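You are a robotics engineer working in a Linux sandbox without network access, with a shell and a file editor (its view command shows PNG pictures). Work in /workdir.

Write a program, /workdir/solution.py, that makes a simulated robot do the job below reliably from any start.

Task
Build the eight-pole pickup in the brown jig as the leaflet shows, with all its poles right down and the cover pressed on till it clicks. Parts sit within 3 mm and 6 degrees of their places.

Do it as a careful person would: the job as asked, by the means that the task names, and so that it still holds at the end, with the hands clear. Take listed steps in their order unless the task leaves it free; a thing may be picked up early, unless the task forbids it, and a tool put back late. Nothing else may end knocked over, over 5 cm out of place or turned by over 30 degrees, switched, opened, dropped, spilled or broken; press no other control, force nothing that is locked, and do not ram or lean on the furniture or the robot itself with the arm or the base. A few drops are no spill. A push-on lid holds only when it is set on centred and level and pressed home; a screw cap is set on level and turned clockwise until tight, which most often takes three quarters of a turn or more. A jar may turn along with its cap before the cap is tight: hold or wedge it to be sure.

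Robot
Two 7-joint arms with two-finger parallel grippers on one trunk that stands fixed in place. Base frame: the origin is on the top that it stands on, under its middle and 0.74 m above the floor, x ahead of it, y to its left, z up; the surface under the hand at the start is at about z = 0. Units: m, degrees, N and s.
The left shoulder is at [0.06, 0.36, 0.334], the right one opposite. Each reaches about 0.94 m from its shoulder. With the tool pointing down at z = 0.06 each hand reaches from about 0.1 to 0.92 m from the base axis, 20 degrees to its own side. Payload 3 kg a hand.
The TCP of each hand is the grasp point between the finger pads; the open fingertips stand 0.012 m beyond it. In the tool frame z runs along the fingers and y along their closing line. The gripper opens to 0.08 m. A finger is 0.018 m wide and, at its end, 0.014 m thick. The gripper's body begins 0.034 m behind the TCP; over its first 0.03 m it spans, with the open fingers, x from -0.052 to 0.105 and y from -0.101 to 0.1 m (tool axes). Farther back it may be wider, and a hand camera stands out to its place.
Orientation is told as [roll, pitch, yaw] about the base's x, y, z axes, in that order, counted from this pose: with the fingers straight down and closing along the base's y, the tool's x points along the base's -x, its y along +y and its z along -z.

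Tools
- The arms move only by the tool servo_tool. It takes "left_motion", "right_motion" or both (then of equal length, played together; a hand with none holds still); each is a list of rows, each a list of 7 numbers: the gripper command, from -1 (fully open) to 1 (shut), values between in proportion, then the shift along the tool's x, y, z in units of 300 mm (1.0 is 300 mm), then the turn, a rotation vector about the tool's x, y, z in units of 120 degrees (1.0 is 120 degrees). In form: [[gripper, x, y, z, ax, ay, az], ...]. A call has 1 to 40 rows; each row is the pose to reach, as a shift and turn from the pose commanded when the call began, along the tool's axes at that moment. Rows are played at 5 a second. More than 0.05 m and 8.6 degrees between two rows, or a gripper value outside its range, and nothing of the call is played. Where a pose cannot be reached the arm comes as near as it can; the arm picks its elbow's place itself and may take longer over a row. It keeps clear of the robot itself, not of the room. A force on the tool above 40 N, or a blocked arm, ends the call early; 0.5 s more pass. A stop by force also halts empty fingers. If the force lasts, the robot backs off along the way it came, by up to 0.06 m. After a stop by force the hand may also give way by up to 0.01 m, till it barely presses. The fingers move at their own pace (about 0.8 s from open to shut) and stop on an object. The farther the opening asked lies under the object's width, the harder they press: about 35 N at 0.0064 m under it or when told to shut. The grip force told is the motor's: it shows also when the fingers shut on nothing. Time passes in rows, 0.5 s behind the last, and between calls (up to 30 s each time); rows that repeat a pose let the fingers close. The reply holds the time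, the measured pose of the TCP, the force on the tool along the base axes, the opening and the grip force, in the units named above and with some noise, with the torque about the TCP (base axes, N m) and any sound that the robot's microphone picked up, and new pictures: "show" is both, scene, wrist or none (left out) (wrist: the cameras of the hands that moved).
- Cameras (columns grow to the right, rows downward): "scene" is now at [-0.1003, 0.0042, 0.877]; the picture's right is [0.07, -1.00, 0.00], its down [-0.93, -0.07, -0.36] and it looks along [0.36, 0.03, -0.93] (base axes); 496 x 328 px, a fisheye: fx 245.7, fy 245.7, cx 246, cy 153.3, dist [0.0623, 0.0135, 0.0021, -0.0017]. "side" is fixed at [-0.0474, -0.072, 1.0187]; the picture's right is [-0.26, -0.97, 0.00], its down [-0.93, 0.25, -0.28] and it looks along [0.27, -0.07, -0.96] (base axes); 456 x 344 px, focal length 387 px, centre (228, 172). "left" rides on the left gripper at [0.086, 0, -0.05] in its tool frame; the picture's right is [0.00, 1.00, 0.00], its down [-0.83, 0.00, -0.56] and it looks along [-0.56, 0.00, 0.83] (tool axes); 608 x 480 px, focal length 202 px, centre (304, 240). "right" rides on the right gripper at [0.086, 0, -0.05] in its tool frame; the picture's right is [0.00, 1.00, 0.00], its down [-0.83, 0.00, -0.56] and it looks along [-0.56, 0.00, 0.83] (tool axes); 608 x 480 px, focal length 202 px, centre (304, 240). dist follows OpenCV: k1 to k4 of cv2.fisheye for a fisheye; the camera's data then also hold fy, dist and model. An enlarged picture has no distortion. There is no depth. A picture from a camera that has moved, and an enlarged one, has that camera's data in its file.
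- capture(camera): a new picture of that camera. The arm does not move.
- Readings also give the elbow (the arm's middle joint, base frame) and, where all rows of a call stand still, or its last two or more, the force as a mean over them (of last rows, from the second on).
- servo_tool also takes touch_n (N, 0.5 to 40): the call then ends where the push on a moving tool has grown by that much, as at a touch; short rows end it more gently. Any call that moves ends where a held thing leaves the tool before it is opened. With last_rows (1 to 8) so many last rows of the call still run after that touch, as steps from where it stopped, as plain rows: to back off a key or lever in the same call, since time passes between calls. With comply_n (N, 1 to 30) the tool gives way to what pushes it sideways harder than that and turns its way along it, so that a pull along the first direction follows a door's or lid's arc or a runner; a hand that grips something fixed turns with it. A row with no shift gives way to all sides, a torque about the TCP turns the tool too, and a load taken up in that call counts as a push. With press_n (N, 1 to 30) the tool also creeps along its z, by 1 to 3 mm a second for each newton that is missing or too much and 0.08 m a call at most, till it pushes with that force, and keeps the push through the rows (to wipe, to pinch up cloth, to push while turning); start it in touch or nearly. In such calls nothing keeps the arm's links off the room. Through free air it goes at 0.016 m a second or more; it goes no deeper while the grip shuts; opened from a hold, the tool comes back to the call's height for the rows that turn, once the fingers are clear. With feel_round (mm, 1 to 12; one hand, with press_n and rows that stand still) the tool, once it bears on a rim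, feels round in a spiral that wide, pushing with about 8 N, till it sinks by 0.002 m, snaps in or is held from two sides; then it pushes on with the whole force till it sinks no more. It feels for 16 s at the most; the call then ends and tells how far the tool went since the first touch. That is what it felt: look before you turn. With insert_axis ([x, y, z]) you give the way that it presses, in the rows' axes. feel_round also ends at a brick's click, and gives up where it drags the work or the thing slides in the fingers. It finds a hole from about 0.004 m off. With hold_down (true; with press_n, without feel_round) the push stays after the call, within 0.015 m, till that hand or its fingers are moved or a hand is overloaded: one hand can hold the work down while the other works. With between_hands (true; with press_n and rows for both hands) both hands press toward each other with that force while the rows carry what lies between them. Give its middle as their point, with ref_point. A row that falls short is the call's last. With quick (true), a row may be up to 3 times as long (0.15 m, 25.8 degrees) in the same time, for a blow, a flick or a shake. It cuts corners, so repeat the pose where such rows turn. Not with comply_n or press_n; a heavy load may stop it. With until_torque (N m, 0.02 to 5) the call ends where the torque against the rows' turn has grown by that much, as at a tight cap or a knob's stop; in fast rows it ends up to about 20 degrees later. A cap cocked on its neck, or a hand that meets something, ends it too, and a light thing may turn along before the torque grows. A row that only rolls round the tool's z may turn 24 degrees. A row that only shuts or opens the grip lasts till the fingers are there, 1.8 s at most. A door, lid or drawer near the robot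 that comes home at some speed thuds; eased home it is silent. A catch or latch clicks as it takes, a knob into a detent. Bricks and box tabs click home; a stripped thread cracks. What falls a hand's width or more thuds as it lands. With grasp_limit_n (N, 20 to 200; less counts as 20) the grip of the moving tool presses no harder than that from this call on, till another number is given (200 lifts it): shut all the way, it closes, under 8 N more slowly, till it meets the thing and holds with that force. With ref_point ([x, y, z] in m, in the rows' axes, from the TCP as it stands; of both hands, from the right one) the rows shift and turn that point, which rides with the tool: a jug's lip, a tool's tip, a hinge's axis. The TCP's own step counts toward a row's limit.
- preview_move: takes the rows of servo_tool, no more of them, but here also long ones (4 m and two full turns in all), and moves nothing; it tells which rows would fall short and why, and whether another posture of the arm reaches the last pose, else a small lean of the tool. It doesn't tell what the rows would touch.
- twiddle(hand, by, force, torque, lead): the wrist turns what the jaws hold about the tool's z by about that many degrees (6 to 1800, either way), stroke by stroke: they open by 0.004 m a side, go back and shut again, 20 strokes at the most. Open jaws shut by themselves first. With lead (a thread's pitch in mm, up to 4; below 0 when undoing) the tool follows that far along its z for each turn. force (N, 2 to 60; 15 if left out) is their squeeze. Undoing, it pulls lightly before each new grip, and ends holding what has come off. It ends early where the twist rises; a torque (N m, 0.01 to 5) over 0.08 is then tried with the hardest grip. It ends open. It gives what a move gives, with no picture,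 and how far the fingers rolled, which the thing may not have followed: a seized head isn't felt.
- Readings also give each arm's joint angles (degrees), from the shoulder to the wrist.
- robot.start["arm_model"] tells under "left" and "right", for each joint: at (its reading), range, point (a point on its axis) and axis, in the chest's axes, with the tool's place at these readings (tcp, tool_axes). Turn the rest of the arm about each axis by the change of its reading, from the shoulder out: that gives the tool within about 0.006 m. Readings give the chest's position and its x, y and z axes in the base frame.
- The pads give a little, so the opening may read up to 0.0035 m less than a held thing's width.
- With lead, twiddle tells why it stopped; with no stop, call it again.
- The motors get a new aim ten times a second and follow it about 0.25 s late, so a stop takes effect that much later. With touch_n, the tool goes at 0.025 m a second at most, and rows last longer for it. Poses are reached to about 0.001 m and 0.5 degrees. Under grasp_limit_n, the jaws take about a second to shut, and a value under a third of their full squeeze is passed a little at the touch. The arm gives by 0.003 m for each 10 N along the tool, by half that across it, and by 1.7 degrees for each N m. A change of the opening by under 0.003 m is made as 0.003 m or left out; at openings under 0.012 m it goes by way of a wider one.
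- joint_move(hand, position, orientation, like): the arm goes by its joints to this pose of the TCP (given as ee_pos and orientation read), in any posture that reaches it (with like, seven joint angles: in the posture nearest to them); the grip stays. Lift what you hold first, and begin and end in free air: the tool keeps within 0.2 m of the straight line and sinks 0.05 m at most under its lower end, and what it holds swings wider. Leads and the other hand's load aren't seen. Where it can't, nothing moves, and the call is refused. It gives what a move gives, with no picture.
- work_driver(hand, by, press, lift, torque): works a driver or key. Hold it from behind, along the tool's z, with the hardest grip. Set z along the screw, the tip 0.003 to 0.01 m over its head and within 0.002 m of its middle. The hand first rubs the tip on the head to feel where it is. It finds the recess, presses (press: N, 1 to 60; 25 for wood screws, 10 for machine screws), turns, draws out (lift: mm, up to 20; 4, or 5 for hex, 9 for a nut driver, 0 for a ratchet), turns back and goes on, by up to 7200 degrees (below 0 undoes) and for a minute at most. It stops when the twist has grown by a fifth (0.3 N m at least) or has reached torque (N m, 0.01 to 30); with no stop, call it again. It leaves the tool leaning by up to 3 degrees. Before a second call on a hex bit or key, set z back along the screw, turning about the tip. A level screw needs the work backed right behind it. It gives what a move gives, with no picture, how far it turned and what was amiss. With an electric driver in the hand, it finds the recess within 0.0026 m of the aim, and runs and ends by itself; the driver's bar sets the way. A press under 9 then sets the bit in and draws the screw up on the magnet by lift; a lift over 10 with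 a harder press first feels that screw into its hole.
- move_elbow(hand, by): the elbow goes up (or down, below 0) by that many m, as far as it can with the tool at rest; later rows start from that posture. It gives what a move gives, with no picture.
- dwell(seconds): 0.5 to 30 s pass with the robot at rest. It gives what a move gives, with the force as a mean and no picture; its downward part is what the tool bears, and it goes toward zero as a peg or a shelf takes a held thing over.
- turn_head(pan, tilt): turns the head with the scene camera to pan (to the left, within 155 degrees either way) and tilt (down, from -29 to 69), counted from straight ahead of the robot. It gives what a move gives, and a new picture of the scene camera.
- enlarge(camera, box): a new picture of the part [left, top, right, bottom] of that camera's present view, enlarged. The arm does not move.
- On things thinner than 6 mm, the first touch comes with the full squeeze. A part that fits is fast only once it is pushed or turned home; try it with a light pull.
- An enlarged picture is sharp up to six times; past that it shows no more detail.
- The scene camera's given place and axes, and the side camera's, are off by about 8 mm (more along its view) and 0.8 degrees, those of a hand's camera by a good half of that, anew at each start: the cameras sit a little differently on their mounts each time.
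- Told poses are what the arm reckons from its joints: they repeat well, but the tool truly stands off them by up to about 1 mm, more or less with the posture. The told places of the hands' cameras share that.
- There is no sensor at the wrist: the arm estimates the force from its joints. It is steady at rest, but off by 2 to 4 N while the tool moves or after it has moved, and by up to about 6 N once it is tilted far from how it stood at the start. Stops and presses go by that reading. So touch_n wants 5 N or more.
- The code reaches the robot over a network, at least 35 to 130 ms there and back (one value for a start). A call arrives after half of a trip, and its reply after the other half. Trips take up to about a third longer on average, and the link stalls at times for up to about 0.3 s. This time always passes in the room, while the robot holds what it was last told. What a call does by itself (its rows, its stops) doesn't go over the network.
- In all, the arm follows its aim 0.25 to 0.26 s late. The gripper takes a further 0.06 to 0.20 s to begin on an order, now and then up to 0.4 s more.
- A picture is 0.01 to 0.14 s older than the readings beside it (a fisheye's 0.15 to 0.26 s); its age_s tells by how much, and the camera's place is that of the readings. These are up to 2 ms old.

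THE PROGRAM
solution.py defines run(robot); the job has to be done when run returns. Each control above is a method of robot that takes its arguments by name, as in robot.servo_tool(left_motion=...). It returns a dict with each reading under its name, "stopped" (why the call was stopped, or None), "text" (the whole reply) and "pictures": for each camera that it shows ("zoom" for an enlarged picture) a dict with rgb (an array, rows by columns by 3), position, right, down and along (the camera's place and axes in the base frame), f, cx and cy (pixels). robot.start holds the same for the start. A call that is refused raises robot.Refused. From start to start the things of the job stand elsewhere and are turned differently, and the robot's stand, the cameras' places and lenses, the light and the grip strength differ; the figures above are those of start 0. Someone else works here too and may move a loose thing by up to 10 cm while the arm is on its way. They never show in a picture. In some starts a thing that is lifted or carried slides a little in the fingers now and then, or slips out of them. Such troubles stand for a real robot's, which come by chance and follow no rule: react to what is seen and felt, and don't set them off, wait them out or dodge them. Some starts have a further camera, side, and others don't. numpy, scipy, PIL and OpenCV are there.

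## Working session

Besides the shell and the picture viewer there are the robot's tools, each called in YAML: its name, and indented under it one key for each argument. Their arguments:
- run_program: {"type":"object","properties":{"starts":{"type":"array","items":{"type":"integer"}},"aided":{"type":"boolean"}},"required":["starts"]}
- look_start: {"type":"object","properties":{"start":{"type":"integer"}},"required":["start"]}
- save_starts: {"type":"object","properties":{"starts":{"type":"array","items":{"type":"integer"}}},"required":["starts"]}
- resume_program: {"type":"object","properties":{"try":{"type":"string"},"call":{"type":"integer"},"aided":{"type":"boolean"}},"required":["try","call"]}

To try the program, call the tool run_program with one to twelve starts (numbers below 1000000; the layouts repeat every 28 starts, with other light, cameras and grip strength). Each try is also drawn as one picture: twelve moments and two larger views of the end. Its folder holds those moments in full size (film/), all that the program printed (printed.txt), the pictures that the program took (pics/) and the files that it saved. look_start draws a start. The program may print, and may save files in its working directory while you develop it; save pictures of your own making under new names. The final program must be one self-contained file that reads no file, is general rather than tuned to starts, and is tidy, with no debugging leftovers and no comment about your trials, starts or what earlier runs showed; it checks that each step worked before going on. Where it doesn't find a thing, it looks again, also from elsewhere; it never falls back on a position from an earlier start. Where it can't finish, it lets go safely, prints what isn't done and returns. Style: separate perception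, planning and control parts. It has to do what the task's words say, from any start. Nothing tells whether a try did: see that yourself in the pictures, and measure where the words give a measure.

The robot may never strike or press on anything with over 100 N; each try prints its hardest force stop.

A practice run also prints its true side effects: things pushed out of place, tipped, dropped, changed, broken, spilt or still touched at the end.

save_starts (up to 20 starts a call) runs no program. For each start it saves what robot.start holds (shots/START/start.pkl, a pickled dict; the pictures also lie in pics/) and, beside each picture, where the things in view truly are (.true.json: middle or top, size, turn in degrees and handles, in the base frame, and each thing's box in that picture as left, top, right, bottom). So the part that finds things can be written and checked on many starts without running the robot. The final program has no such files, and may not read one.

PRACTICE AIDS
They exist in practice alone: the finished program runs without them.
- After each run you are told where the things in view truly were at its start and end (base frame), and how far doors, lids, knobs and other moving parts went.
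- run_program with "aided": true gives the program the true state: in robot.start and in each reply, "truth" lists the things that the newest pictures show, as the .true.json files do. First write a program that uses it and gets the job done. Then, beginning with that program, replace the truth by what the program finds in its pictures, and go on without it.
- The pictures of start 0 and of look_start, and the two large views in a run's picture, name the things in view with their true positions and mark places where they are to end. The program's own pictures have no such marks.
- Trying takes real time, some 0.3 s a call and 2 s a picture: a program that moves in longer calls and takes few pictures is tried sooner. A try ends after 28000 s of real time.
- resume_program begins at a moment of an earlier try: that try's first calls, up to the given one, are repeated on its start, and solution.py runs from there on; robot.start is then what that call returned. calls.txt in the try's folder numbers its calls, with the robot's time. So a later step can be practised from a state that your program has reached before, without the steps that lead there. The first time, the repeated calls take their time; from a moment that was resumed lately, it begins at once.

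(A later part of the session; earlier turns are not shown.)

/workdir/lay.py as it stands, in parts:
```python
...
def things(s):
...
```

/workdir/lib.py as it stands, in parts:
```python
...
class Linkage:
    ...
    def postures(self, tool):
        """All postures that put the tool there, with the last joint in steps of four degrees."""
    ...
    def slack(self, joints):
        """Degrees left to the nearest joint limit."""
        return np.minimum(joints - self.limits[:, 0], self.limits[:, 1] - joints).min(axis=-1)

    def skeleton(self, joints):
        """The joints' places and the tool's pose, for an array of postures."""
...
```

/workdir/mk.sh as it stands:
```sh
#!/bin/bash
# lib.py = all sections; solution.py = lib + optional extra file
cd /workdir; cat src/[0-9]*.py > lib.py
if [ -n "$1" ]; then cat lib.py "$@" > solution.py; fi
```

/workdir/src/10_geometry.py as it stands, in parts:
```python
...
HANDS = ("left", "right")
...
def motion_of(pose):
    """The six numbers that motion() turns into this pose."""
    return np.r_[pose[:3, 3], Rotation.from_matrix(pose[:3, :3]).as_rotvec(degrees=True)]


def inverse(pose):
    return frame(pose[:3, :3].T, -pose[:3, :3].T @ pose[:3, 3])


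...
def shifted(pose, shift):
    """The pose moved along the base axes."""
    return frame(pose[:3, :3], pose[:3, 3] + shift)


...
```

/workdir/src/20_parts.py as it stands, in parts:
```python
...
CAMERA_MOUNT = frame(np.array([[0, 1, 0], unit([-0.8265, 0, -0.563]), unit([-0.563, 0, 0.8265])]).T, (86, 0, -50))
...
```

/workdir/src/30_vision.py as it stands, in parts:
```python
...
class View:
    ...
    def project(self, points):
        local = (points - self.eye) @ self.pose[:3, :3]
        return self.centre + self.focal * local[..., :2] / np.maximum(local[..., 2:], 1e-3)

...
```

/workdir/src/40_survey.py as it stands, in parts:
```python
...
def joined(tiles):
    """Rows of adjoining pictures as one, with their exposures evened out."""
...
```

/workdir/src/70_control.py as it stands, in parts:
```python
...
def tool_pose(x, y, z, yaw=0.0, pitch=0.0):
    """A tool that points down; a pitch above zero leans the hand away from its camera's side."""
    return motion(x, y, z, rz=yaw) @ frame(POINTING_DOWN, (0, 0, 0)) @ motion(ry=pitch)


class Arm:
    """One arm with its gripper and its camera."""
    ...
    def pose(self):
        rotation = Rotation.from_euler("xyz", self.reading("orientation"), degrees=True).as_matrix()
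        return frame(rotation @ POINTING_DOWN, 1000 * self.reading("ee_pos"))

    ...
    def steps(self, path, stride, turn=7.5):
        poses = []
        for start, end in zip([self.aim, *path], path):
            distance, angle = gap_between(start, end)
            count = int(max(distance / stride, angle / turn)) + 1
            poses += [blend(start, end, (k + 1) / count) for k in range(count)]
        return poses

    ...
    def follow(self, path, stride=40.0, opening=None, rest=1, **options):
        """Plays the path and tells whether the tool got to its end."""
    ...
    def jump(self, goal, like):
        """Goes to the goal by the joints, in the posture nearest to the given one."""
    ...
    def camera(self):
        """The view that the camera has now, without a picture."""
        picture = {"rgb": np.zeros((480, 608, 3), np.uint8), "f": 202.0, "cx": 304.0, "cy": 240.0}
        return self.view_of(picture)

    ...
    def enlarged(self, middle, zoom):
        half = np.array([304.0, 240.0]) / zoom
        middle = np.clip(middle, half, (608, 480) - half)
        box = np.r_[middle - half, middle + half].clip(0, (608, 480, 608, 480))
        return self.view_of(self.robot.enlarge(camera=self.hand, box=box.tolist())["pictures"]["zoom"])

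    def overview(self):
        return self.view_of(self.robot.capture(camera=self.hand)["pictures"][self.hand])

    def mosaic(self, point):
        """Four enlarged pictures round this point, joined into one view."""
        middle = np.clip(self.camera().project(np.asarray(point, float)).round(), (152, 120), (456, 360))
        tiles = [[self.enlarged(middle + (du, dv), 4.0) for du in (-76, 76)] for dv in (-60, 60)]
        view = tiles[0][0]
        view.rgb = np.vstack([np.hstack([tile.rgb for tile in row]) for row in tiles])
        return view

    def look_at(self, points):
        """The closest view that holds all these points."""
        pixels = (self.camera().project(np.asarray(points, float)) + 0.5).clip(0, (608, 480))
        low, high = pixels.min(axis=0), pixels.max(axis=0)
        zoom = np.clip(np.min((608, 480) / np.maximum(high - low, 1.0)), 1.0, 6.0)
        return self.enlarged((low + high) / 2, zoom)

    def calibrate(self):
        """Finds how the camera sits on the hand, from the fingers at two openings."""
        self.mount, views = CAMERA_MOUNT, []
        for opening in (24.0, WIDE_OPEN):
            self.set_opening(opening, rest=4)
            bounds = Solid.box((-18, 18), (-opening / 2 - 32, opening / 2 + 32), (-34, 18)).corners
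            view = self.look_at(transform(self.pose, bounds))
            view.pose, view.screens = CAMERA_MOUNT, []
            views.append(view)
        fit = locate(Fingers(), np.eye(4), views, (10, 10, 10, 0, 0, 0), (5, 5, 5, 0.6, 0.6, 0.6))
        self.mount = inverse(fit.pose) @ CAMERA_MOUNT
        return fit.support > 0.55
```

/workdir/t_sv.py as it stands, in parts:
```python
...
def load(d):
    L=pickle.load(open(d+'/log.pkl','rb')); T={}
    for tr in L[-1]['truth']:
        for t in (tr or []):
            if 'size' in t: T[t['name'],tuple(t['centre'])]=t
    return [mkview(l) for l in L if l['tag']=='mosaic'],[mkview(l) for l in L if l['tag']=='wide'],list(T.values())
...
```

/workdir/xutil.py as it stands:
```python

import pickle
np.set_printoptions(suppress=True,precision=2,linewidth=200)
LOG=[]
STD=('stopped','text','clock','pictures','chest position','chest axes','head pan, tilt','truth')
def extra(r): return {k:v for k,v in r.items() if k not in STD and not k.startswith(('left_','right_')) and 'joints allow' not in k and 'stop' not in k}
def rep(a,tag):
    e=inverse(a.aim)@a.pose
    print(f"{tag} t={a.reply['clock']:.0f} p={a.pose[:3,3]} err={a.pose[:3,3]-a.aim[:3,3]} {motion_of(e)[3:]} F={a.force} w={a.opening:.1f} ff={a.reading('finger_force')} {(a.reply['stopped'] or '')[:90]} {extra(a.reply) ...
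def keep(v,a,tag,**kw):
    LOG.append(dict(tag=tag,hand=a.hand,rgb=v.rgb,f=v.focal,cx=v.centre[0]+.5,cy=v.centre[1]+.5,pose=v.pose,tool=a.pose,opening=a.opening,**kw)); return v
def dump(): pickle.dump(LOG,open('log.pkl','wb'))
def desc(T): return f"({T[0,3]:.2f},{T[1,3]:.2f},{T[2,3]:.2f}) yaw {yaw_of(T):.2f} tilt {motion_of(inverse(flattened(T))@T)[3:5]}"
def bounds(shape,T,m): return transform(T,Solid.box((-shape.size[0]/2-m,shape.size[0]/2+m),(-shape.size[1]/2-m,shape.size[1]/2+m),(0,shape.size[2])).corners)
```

View /workdir/start0/pics/000_scene.png

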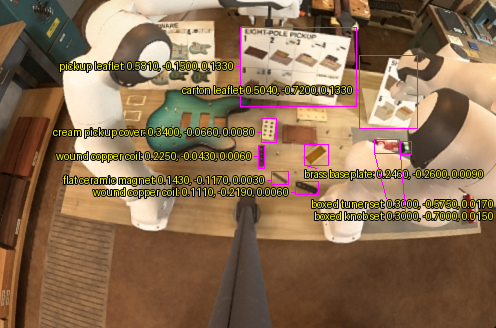

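View /workdir/v/t.png

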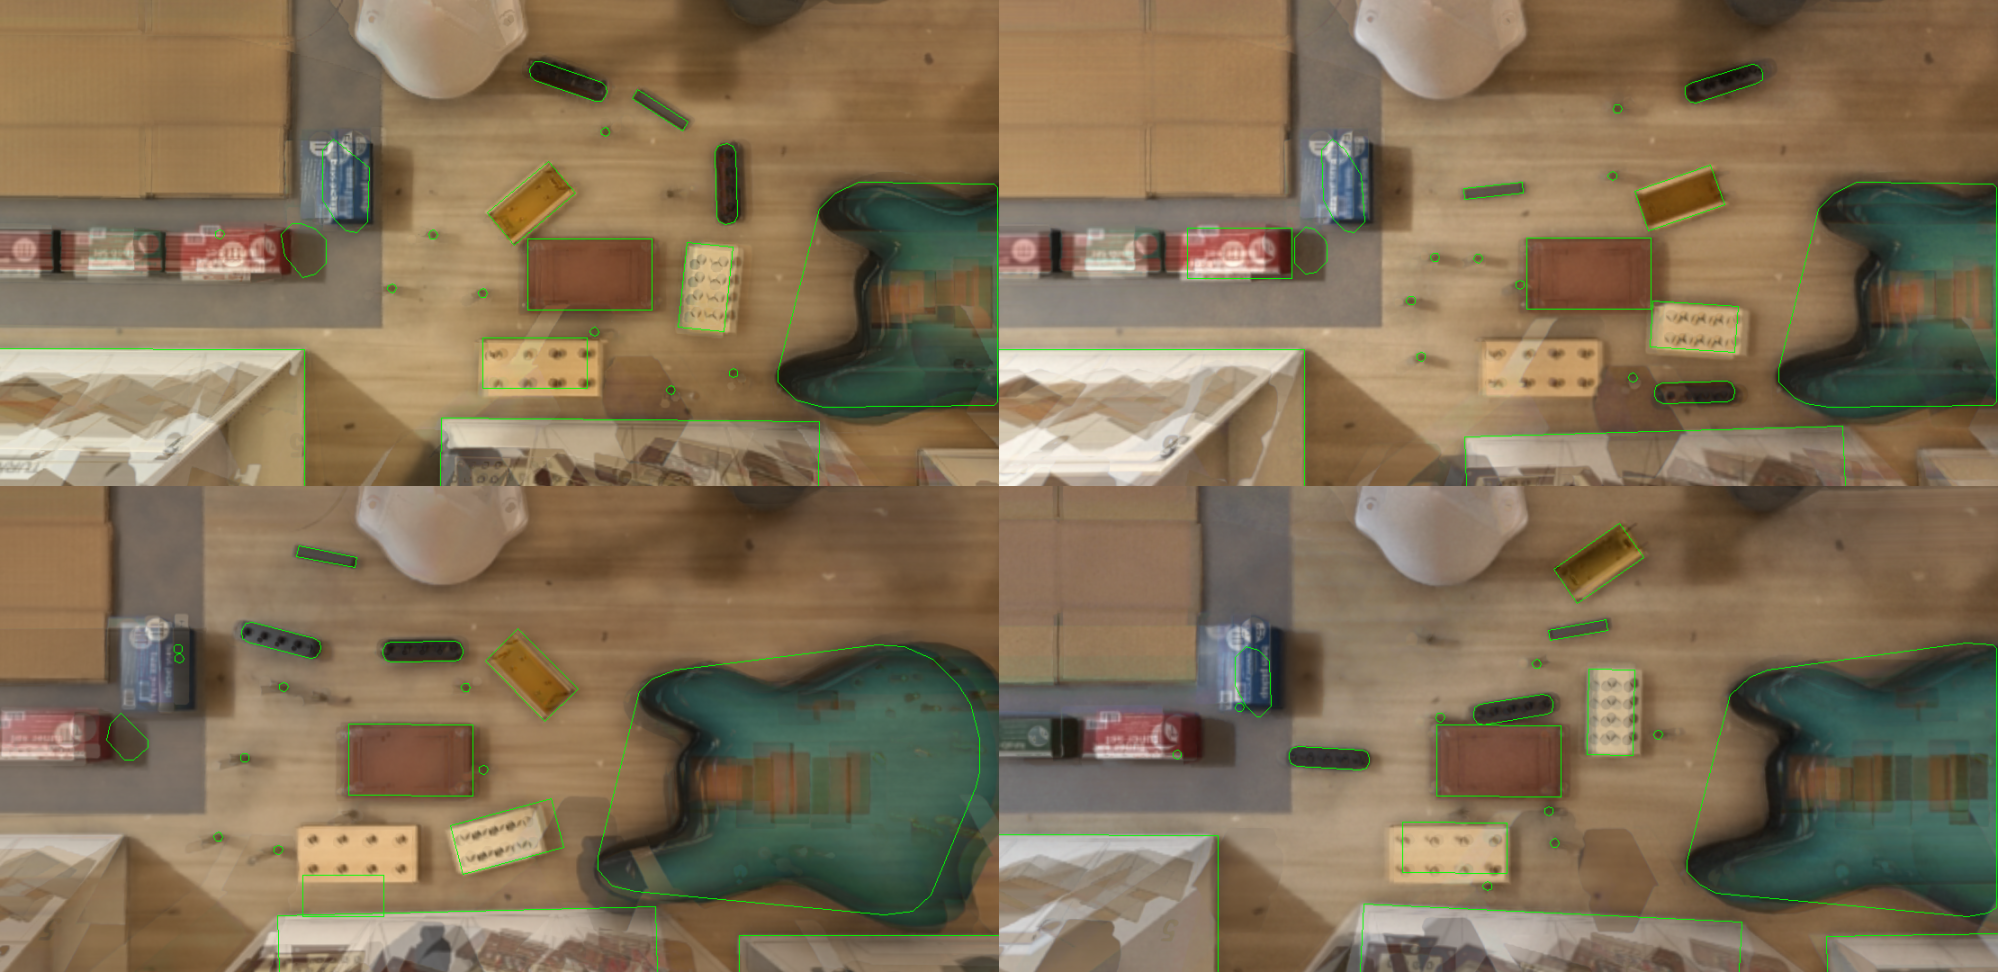

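View /workdir/v/lay_a.png

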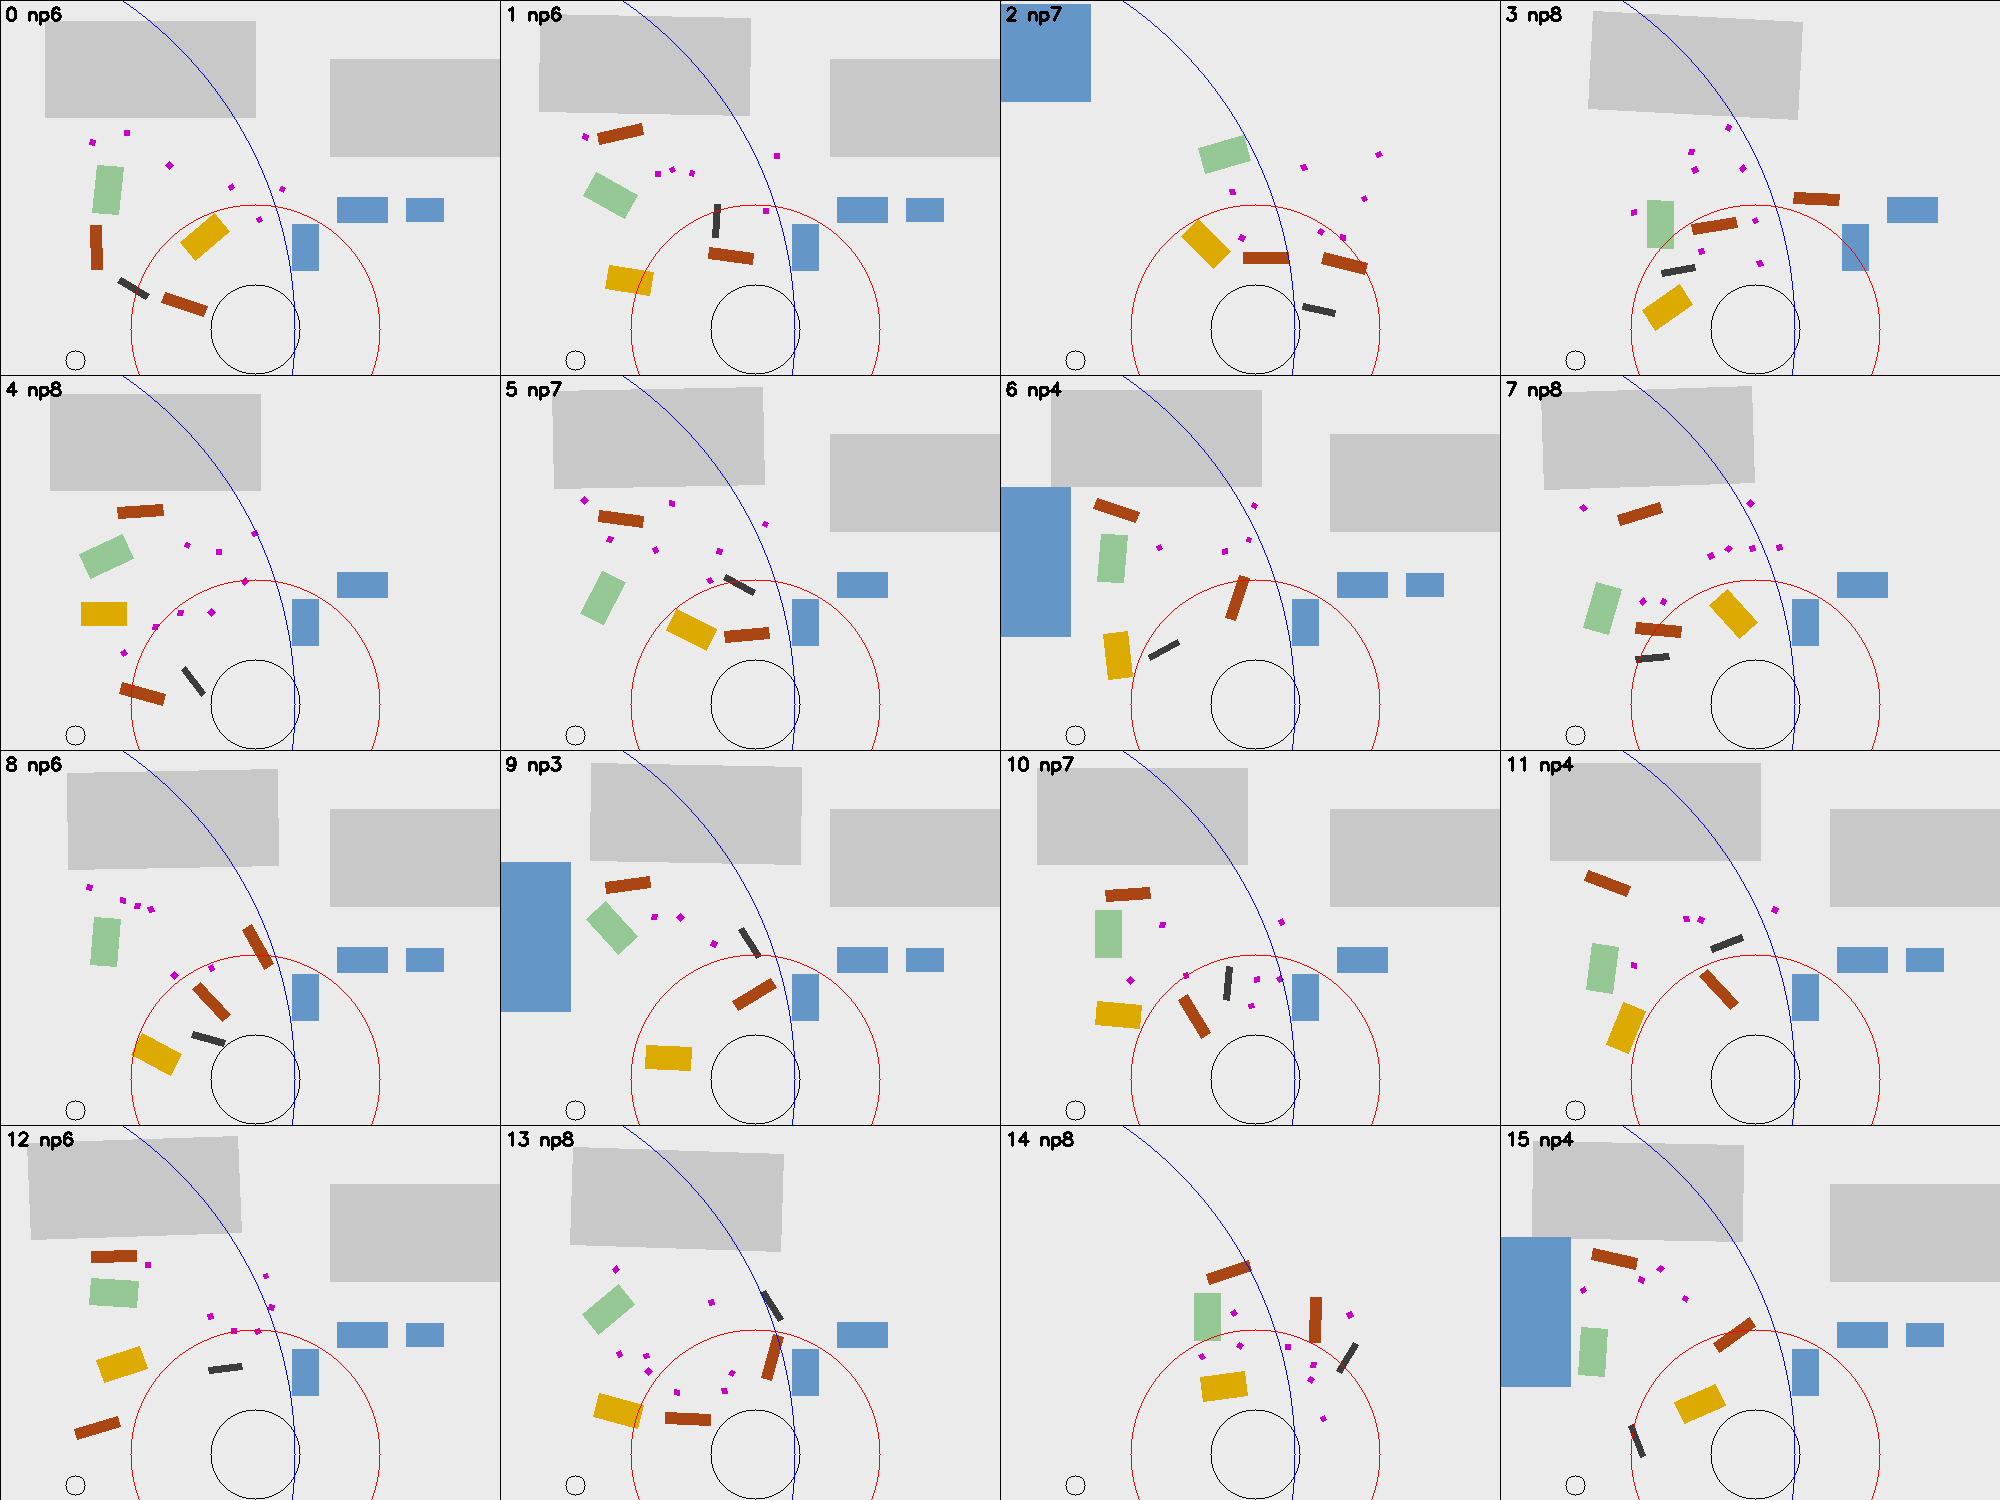

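```bash
cd /workdir; python -c "
import lay,pickle
for t in lay.things(2): print(t)
s=pickle.load(open('shots/2/start.pkl','rb'))
print(s['arm_model']['right'])
print([k for k in s])
"; cat off.py | head -60
```

```text
{'name': 'brass baseplate', 'centre': [0.232, -0.262, 0.009], 'size': [0.09, 0.047, 0.018], 'yaw': -135.0, 'tilt': 0, 'foot_top_z': [0.0, 0.018]}
{'name': 'flat ceramic magnet', 'centre': [0.1, -0.488, 0.003], 'size': [0.066, 0.012, 0.006], 'yaw': 79.0, 'tilt': 0, 'foot_top_z': [0.0, 0.006]}
{'name': 'wound copper coil', 'centre': [0.204, -0.382, 0.006], 'size': [0.089, 0.022, 0.012], 'yaw': -89.0, 'tilt': 0, 'foot_top_z': [0.0, 0.012]}
{'name': 'wound copper coil', 'centre': [0.193, -0.539, 0.006], 'size': [0.089, 0.022, 0.012], 'yaw': 76.0, 'tilt': 0, 'foot_top_z': [0.0, 0.012]}
{'name': 'steel pole piece', 'centre': [0.244, -0.334, 0.012], 'size': [0.01, 0.01, 0.024], 'yaw': 161.0, 'tilt': 0, 'foot_top_z': [0.0, 0.024]}
{'name': 'steel pole piece', 'centre': [0.245, -0.536, 0.012], 'size': [0.01, 0.01, 0.024], 'yaw': 178.0, 'tilt': 0, 'foot_top_z': [0.0, 0.024]}
{'name': 'steel pole piece', 'centre': [0.323, -0.579, 0.012], 'size': [0.01, 0.01, 0.024], 'yaw': -147.0, 'tilt': 0, 'foot_top_z': [0.0, 0.024]}
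{'name': 'steel pole piece', 'centre': [0.256, -0.492, 0.012], 'size': [0.01, 0.01, 0.024], 'yaw': -32.0, 'tilt': 0, 'foot_top_z': [0.0, 0.024]}
{'name': 'steel pole piece', 'centre': [0.385, -0.458, 0.012], 'size': [0.01, 0.01, 0.024], 'yaw': -163.0, 'tilt': 0, 'foot_top_z': [0.0, 0.024]}
{'name': 'steel pole piece', 'centre': [0.411, -0.608, 0.012], 'size': [0.01, 0.01, 0.024], 'yaw': -66.0, 'tilt': 0, 'foot_top_z': [0.0, 0.024]}
{'name': 'steel pole piece', 'centre': [0.336, -0.315, 0.012], 'size': [0.01, 0.01, 0.024], 'yaw': 94.0, 'tilt': 0, 'foot_top_z': [0.0, 0.024]}
{'name': 'cream pickup cover', 'centre': [0.411, -0.299, 0.008], 'size': [0.094, 0.052, 0.016], 'yaw': -75.0, 'tilt': 0, 'foot_top_z': [0.0, 0.016], 'box': [23, 0, 137, 79]}
{'name': 'brown shipping carton left bottom flap', 'centre': [0.03, -0.8, 0.008], 'handles': [[0.0, -0.824, 0.009]], 'moves': 'turns', 'axis': [0.0, -1.0, 0.03], 'pivot': [0.068, -0.8, 0.008], 'now': 0.0, 'shut_open': [90.0, 0.0]}
{'name': 'brown shipping carton left wall', 'centre': [0.115, -0.8, 0.008], 'moves': 'turns', 'axis': [-1.0, 0.0, 0.0], 'pivot': [0.115, -0.875, 0.009], 'now': 2.0, 'shut_open': [90.0, 0.0]}
{'name': 'hardware leaflet', 'centre': [0.614, 0.18, 0.133], 'size': [0.42, 0.193, 0.265], 'yaw': -90.0, 'tilt': 0, 'foot_top_z': [0.0, 0.265], 'box': [310, 142, 608, 398]}
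{'name': 'brown shipping carton front bottom flap', 'centre': [0.026, -0.83, 0.002], 'handles': [[-0.004, -0.796, 0.002]], 'moves': 'turns', 'axis': [0.0, 1.0, 0.0], 'pivot': [0.064, -0.83, 0.002], 'now': 0.0, 'shut_open': [90.0, 0.0]}
{'at': [-88.58, -20.1, -0.19, 144.6, -0.04, 55.5, -88.72], 'range': [[-164.0, 164.0], [-99.0, 99.0], [-164.0, 164.0], [6.0, 174.0], [-164.0, 164.0], [-33.0, 179.0], [-209.0, 119.0]], 'point': [[0.06, -0.36, 0.0], [0.06, -0.36, 0.0], [0.0573, -0.2515, 0.2968], [0.059, -0.3289, 0.3251], [0.067, -0.692, 0.1756], [0.067, -0.692, 0.1756], [0.069, -0.78, 0.0686]], 'axis': [[0.0, 0.0, 1.0], [0.9997, 0.0248, 0.0], [-0.0085, 0.3435, 0.9391], [0.9998, 0.0217, 0.0011], [0.0185, -0.8238, -0.5665], [0.9998, 0.0221, 0.0006], [0.0006, 0.0002, -1.0]], 'slides': [False, False, False, False, False, False, False], 'tcp': [0.0691, -0.7799, -0.0314], 'tool_axes': [[-1.0, 0.0004, -0.0006], [0.0004, 1.0, 0.0002], [0.0006, 0.0002, -1.0]]}
['stopped', 'text', 'clock', 'left_ee_pos', 'left_orientation', 'left_contact_force', 'left_torque', 'left_grip_width', 'left_finger_force', 'left_joint angles', 'left_elbow', 'right_ee_pos', 'right_orientation', 'right_contact_force', 'right_torque', 'right_grip_width', 'right_finger_force', 'right_joint angles', 'right_elbow', 'chest position', 'chest axes', 'head pan, tilt', 'pictures', 'arm_model']
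import pickle,cv2,numpy as np
from scipy.optimize import least_squares
from scipy.spatial.transform import Rotation as Rot
from scipy.ndimage import map_coordinates
R0=np.diag([-1.,1,-1])
RC=np.array([[0,1,0],[-0.8265,0,-0.563],[-0.563,0,0.8265]]).T
U,_,Vt=np.linalg.svd(RC); RC=U@Vt
def camT(l,src='cam'):
    p=l['pic']
    R=np.array([p['right'],p['down'],p['along']]).T
    U,_,Vt=np.linalg.svd(R); R=U@Vt
    if src=='cam': return R,np.array(p['position'])
    Rt=R@RC.T
    return R,np.array(l['st'][l['hand']+'_ee_pos'])+Rt@[0.086,0,-0.05]
def cam(l,he,src='cam',dv=None):
    R,t=camT(l,src); R2=R@Rot.from_rotvec(he[3:6]).as_matrix(); t2=t+R@he[:3]
    if dv is not None:
        t2=t2+dv[:3]; R2=Rot.from_rotvec(dv[3:]).as_matrix()@R2
    p=l['pic']; fs=1+(he[6] if len(he)>6 else 0)
    return R2,t2,p['f']*fs,p['cx']-.5,p['cy']-.5
def proj(c,X):
    R,t,f,cx,cy=c; q=(X-t)@R
    return np.c_[cx+f*q[:,0]/q[:,2],cy+f*q[:,1]/q[:,2]]
def back(c,uv,z):
    R,t,f,cx,cy=c; uv=np.atleast_2d(uv); d=np.c_[(uv[:,0]-cx)/f,(uv[:,1]-cy)/f,np.ones(len(uv))]@R.T
    return t+d*((z-t[2])/d[:,2])[:,None]
def img(l):
    if 'f32' not in l: l['f32']=cv2.GaussianBlur((l['pic']['rgb'].astype('f4')/160)**2.2,(0,0),0.8)
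    return l['f32']
def match(l,c,P,T,w):
    uv=proj(c,P); d=proj(c,P+T*1e-4)-uv; d/=np.linalg.norm(d,axis=1)[:,None]; n=np.c_[-d[:,1],d[:,0]]
    s=np.arange(-w-1,w+1.01,0.5); I=img(l)
    prof=0
    for k in (-1.5,0,1.5):
        q=(uv[:,None]+n[:,None]*s[None,:,None]+k*d[:,None]).astype('f4')
        prof=prof+cv2.remap(I,q[...,0],q[...,1],cv2.INTER_CUBIC,borderMode=cv2.BORDER_REPLICATE)/3
    g=np.linalg.norm(prof[:,2:]-prof[:,:-2],axis=2); s=s[1:-1]
    i=np.argmax(g[:,1:-1]*np.exp(-.5*(s[1:-1]/w)**2),1)+1; a=np.arange(len(P))
    for _ in range(2): i=np.clip(i+(g[a,i+1]>g[a,i])*1-(g[a,i-1]>g[a,i])*1,1,len(s)-2)
    y0,y1,y2=g[a,i-1],g[a,i],g[a,i+1]; off=s[i]+0.5*np.clip(0.5*(y0-y2)/np.minimum(y0-2*y1+y2,-1e-9),-.5,.5)
    ok=(uv[:,0]>w+2)&(uv[:,0]<606-w)&(uv[:,1]>w+2)&(uv[:,1]<478-w)&(y1>0.008)&(y1>=y0)&(y1>=y2)
    return uv+n*off[:,None],n,ok,y1
def circle(c,r,n=24):
    a=np.arange(n)*2*np.pi/n
    return np.array(c)+r*np.c_[np.cos(a),np.sin(a),0*a],np.c_[-np.sin(a),np.cos(a),0*a]
def line(a,b,n=20):
    a=np.array(a,float);b=np.array(b,float);s=(np.arange(n)+.5)/n
    return a+s[:,None]*(b-a),np.tile((b-a)/np.linalg.norm(b-a),(n,1))
def cat(es): return np.vstack([e[0] for e in es]),np.vstack([e[1] for e in es])
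def place(PT,x,y,yaw):
    R=Rot.from_euler('z',yaw,degrees=True).as_matrix()
    return (PT[0]@R.T+[x,y,0])/1e3,PT[1]@R.T
def rect(l,c,x,y,yaw,z,W,H,res=0.1):
    g=np.mgrid[-H/2:H/2:res,-W/2:W/2:res]; sh=g[0].shape
    X,_=place((np.c_[g[1].ravel(),-g[0].ravel(),np.full(g[0].size,z)],np.zeros((1,3))),x,y,yaw)
    uv=proj(c,X).astype('f4').reshape(*sh,2)
    return cv2.remap(l['pic']['rgb'][:,:,::-1].copy(),uv[...,0],uv[...,1],cv2.INTER_CUBIC)
def grid(im,W,H,res=0.1,step=5):
    im=im.copy()
    for x in np.arange(-(W//2//step)*step,W/2,step):
```

```bash
cd /workdir; python - <<'E'
import lay,collections
S=collections.defaultdict(set)
for s in range(28):
    for t in lay.things(s):
        if 'size' in t and not any(k in t['name'] for k in ('brass','flat','wound','steel','cream')): S[t['name'],tuple(t['size'])].add((tuple(t['centre']),t['yaw']))
for k,v in S.items(): print(k,len(v),sorted(v)[:4])
import re
s=open('src/70_control.py').read()
a=s.index('    def mosaic'); b=s.index('    def look_at')
s=s[:a]+'''    def mosaic(self, points):
        """Enlarged pictures that cover these points, joined into one view."""
        pixels, tile = self.camera().project(np.asarray(points, float)), np.array([152, 120])
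        low, high = pixels.min(axis=0).clip(0), pixels.max(axis=0).clip(None, (608, 480))
        counts = np.ceil((high - low) / tile - 0.1).astype(int).clip(1, (3, 2))
        corner = np.clip((low + high - counts * tile) // 2, 0, (608, 480) - counts * tile)
        tiles = [[self.enlarged(corner + tile * (column + 0.5, row + 0.5), 4.0) for column in range(counts[0])]
                 for row in range(counts[1])]
        view = tiles[0][0]
        view.rgb = joined([[tile.rgb for tile in row] for row in tiles])
        return view

'''+s[b:]
s=s.replace('(10, 10, 10, 0, 0, 0), (5, 5, 5','(16, 16, 16, 0, 0, 0), (5, 5, 5')
open('src/70_control.py','w').write(s)
E
cat > x2.py <<'E'
import time
def comfy(a,T):
    Q=a.linkage.postures(T); P,_=a.linkage.skeleton(Q)
    return Q[np.argmax(P[:,3,2]+3*np.minimum(a.linkage.slack(Q),30)-0.5*np.abs(Q[:,2]))]
def hop(a,T):
    ok=a.jump(T,comfy(a,T))
    if not ok: print(a.hand,ok,a.pose[:3,3],a.joints,a.reply['clock'])
PARK=dict(left=tool_pose(450,450,420),right=tool_pose(300,-820,420,-45))
def probe(a,rng,PV):
    for k in range(60):
        if a.hand=='left': x,y=rng.uniform(60,460),rng.uniform(-520,-150)
        else:
            r,b=rng.uniform(125,330),rng.uniform(-90,90); x,y=60+r*np.cos(np.radians(b)),-360+r*np.sin(np.radians(b))
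        z=rng.uniform(14,45); yaw=rng.uniform(-180,180); p=rng.choice([-20,-10,0,0,10,20,30,40])
        T=tool_pose(x,y,z,yaw,p)
        if not len(a.linkage.postures(T)): continue
        rows=a.rows(a.steps([shifted(T,(0,0,60)),T],150,40))
        r=a.robot.preview_move(**{f"{a.hand}_motion":rows})
        PV.append(dict(hand=a.hand,q=a.joints,T=T,par=(x,y,z,yaw,p),n=len(rows),r={k:v for k,v in r.items() if k!='truth' and k!='pictures'}))
def run(robot):
  t0=time.time(); TR=[]; PV=[]; rng=np.random.default_rng(int(abs(robot.start['right_ee_pos'][0]*1e4+robot.start['left_ee_pos'][1]*1e6)))
  cap,enl=robot.capture,robot.enlarge
  def capture(**k):
      r=cap(**k); TR.append(r.get('truth')); return r
  robot.capture=capture
  try:
    A={h:Arm(robot,h) for h in HANDS}; TR.append(robot.start.get('truth'))
    for a in A.values(): a.follow([shifted(a.aim,(0,0,max(0,360-a.aim[2,3])))],rest=0)
    hop(A['right'],PARK['right'])
    for h,st in (('left',((250,-40,12),(370,-220,26))),('right',((380,-560,26),(300,-380,18)))):
        a=A[h]
        for k,(x,y,p) in enumerate(st):
            hop(a,tool_pose(x,y,330,0,p))
            if k==0:
                en=a.enlarged
                def e2(m,z): return keep(en(m,z),a,'finger')
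                a.enlarged=e2; print('cal',a.calibrate(),motion_of(a.mount@inverse(CAMERA_MOUNT))); del a.enlarged
            keep(a.overview(),a,'wide'); keep(a.mosaic([(50,-660,0),(50,40,0),(500,40,0),(500,-660,0)]),a,'mosaic',even=True)
        a.follow([tool_pose(*((300,-200,150,-60) if h=='left' else (370,-360,150,0)))]); probe(a,rng,PV)
        a.follow([shifted(a.aim,(0,0,200))])
        if h=='left': hop(a,PARK[h])
    print('real',time.time()-t0)
  finally: LOG.append(dict(tag='truth',truth=TR,PV=PV,start={k:v for k,v in robot.start.items() if k!='pictures'})); dump()
E
./mk.sh xutil.py x2.py; df -h . | tail -1; du -sh runs
```

```text
('boxed tuner set', (0.1, 0.05, 0.034)) 2 [((0.3, -0.675, 0.017), -90.0), ((0.3, -0.575, 0.017), -90.0)]
('pickup leaflet', (0.42, 0.193, 0.265)) 25 [((0.57, -0.203, 0.133), -86.0), ((0.571, -0.204, 0.133), -92.0), ((0.579, -0.25, 0.133), -90.0), ((0.579, -0.15, 0.133), -90.0)]
('carton leaflet', (0.42, 0.193, 0.265)) 1 [((0.504, -0.72, 0.133), -90.0)]
('boxed knob set', (0.075, 0.045, 0.03)) 1 [((0.3, -0.7, 0.015), -90.0)]
('boxed pickup', (0.09, 0.052, 0.036)) 2 [((0.225, -0.56, 0.018), 0.0), ((0.225, -0.46, 0.018), 0.0)]
('hardware leaflet', (0.42, 0.193, 0.265)) 2 [((0.614, 0.18, 0.133), -90.0), ((0.614, 0.38, 0.133), -90.0)]
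('teal guitar body', (0.423, 0.296, 0.07)) 2 [((0.346, 0.121, 0.035), -90.0), ((0.346, 0.221, 0.035), -90.0)]
('boxed bridge', (0.088, 0.048, 0.028)) 1 [((0.3, -0.82, 0.014), -90.0)]
/dev/vda        252G  2.0G   80G   3% /
408M	runs
```

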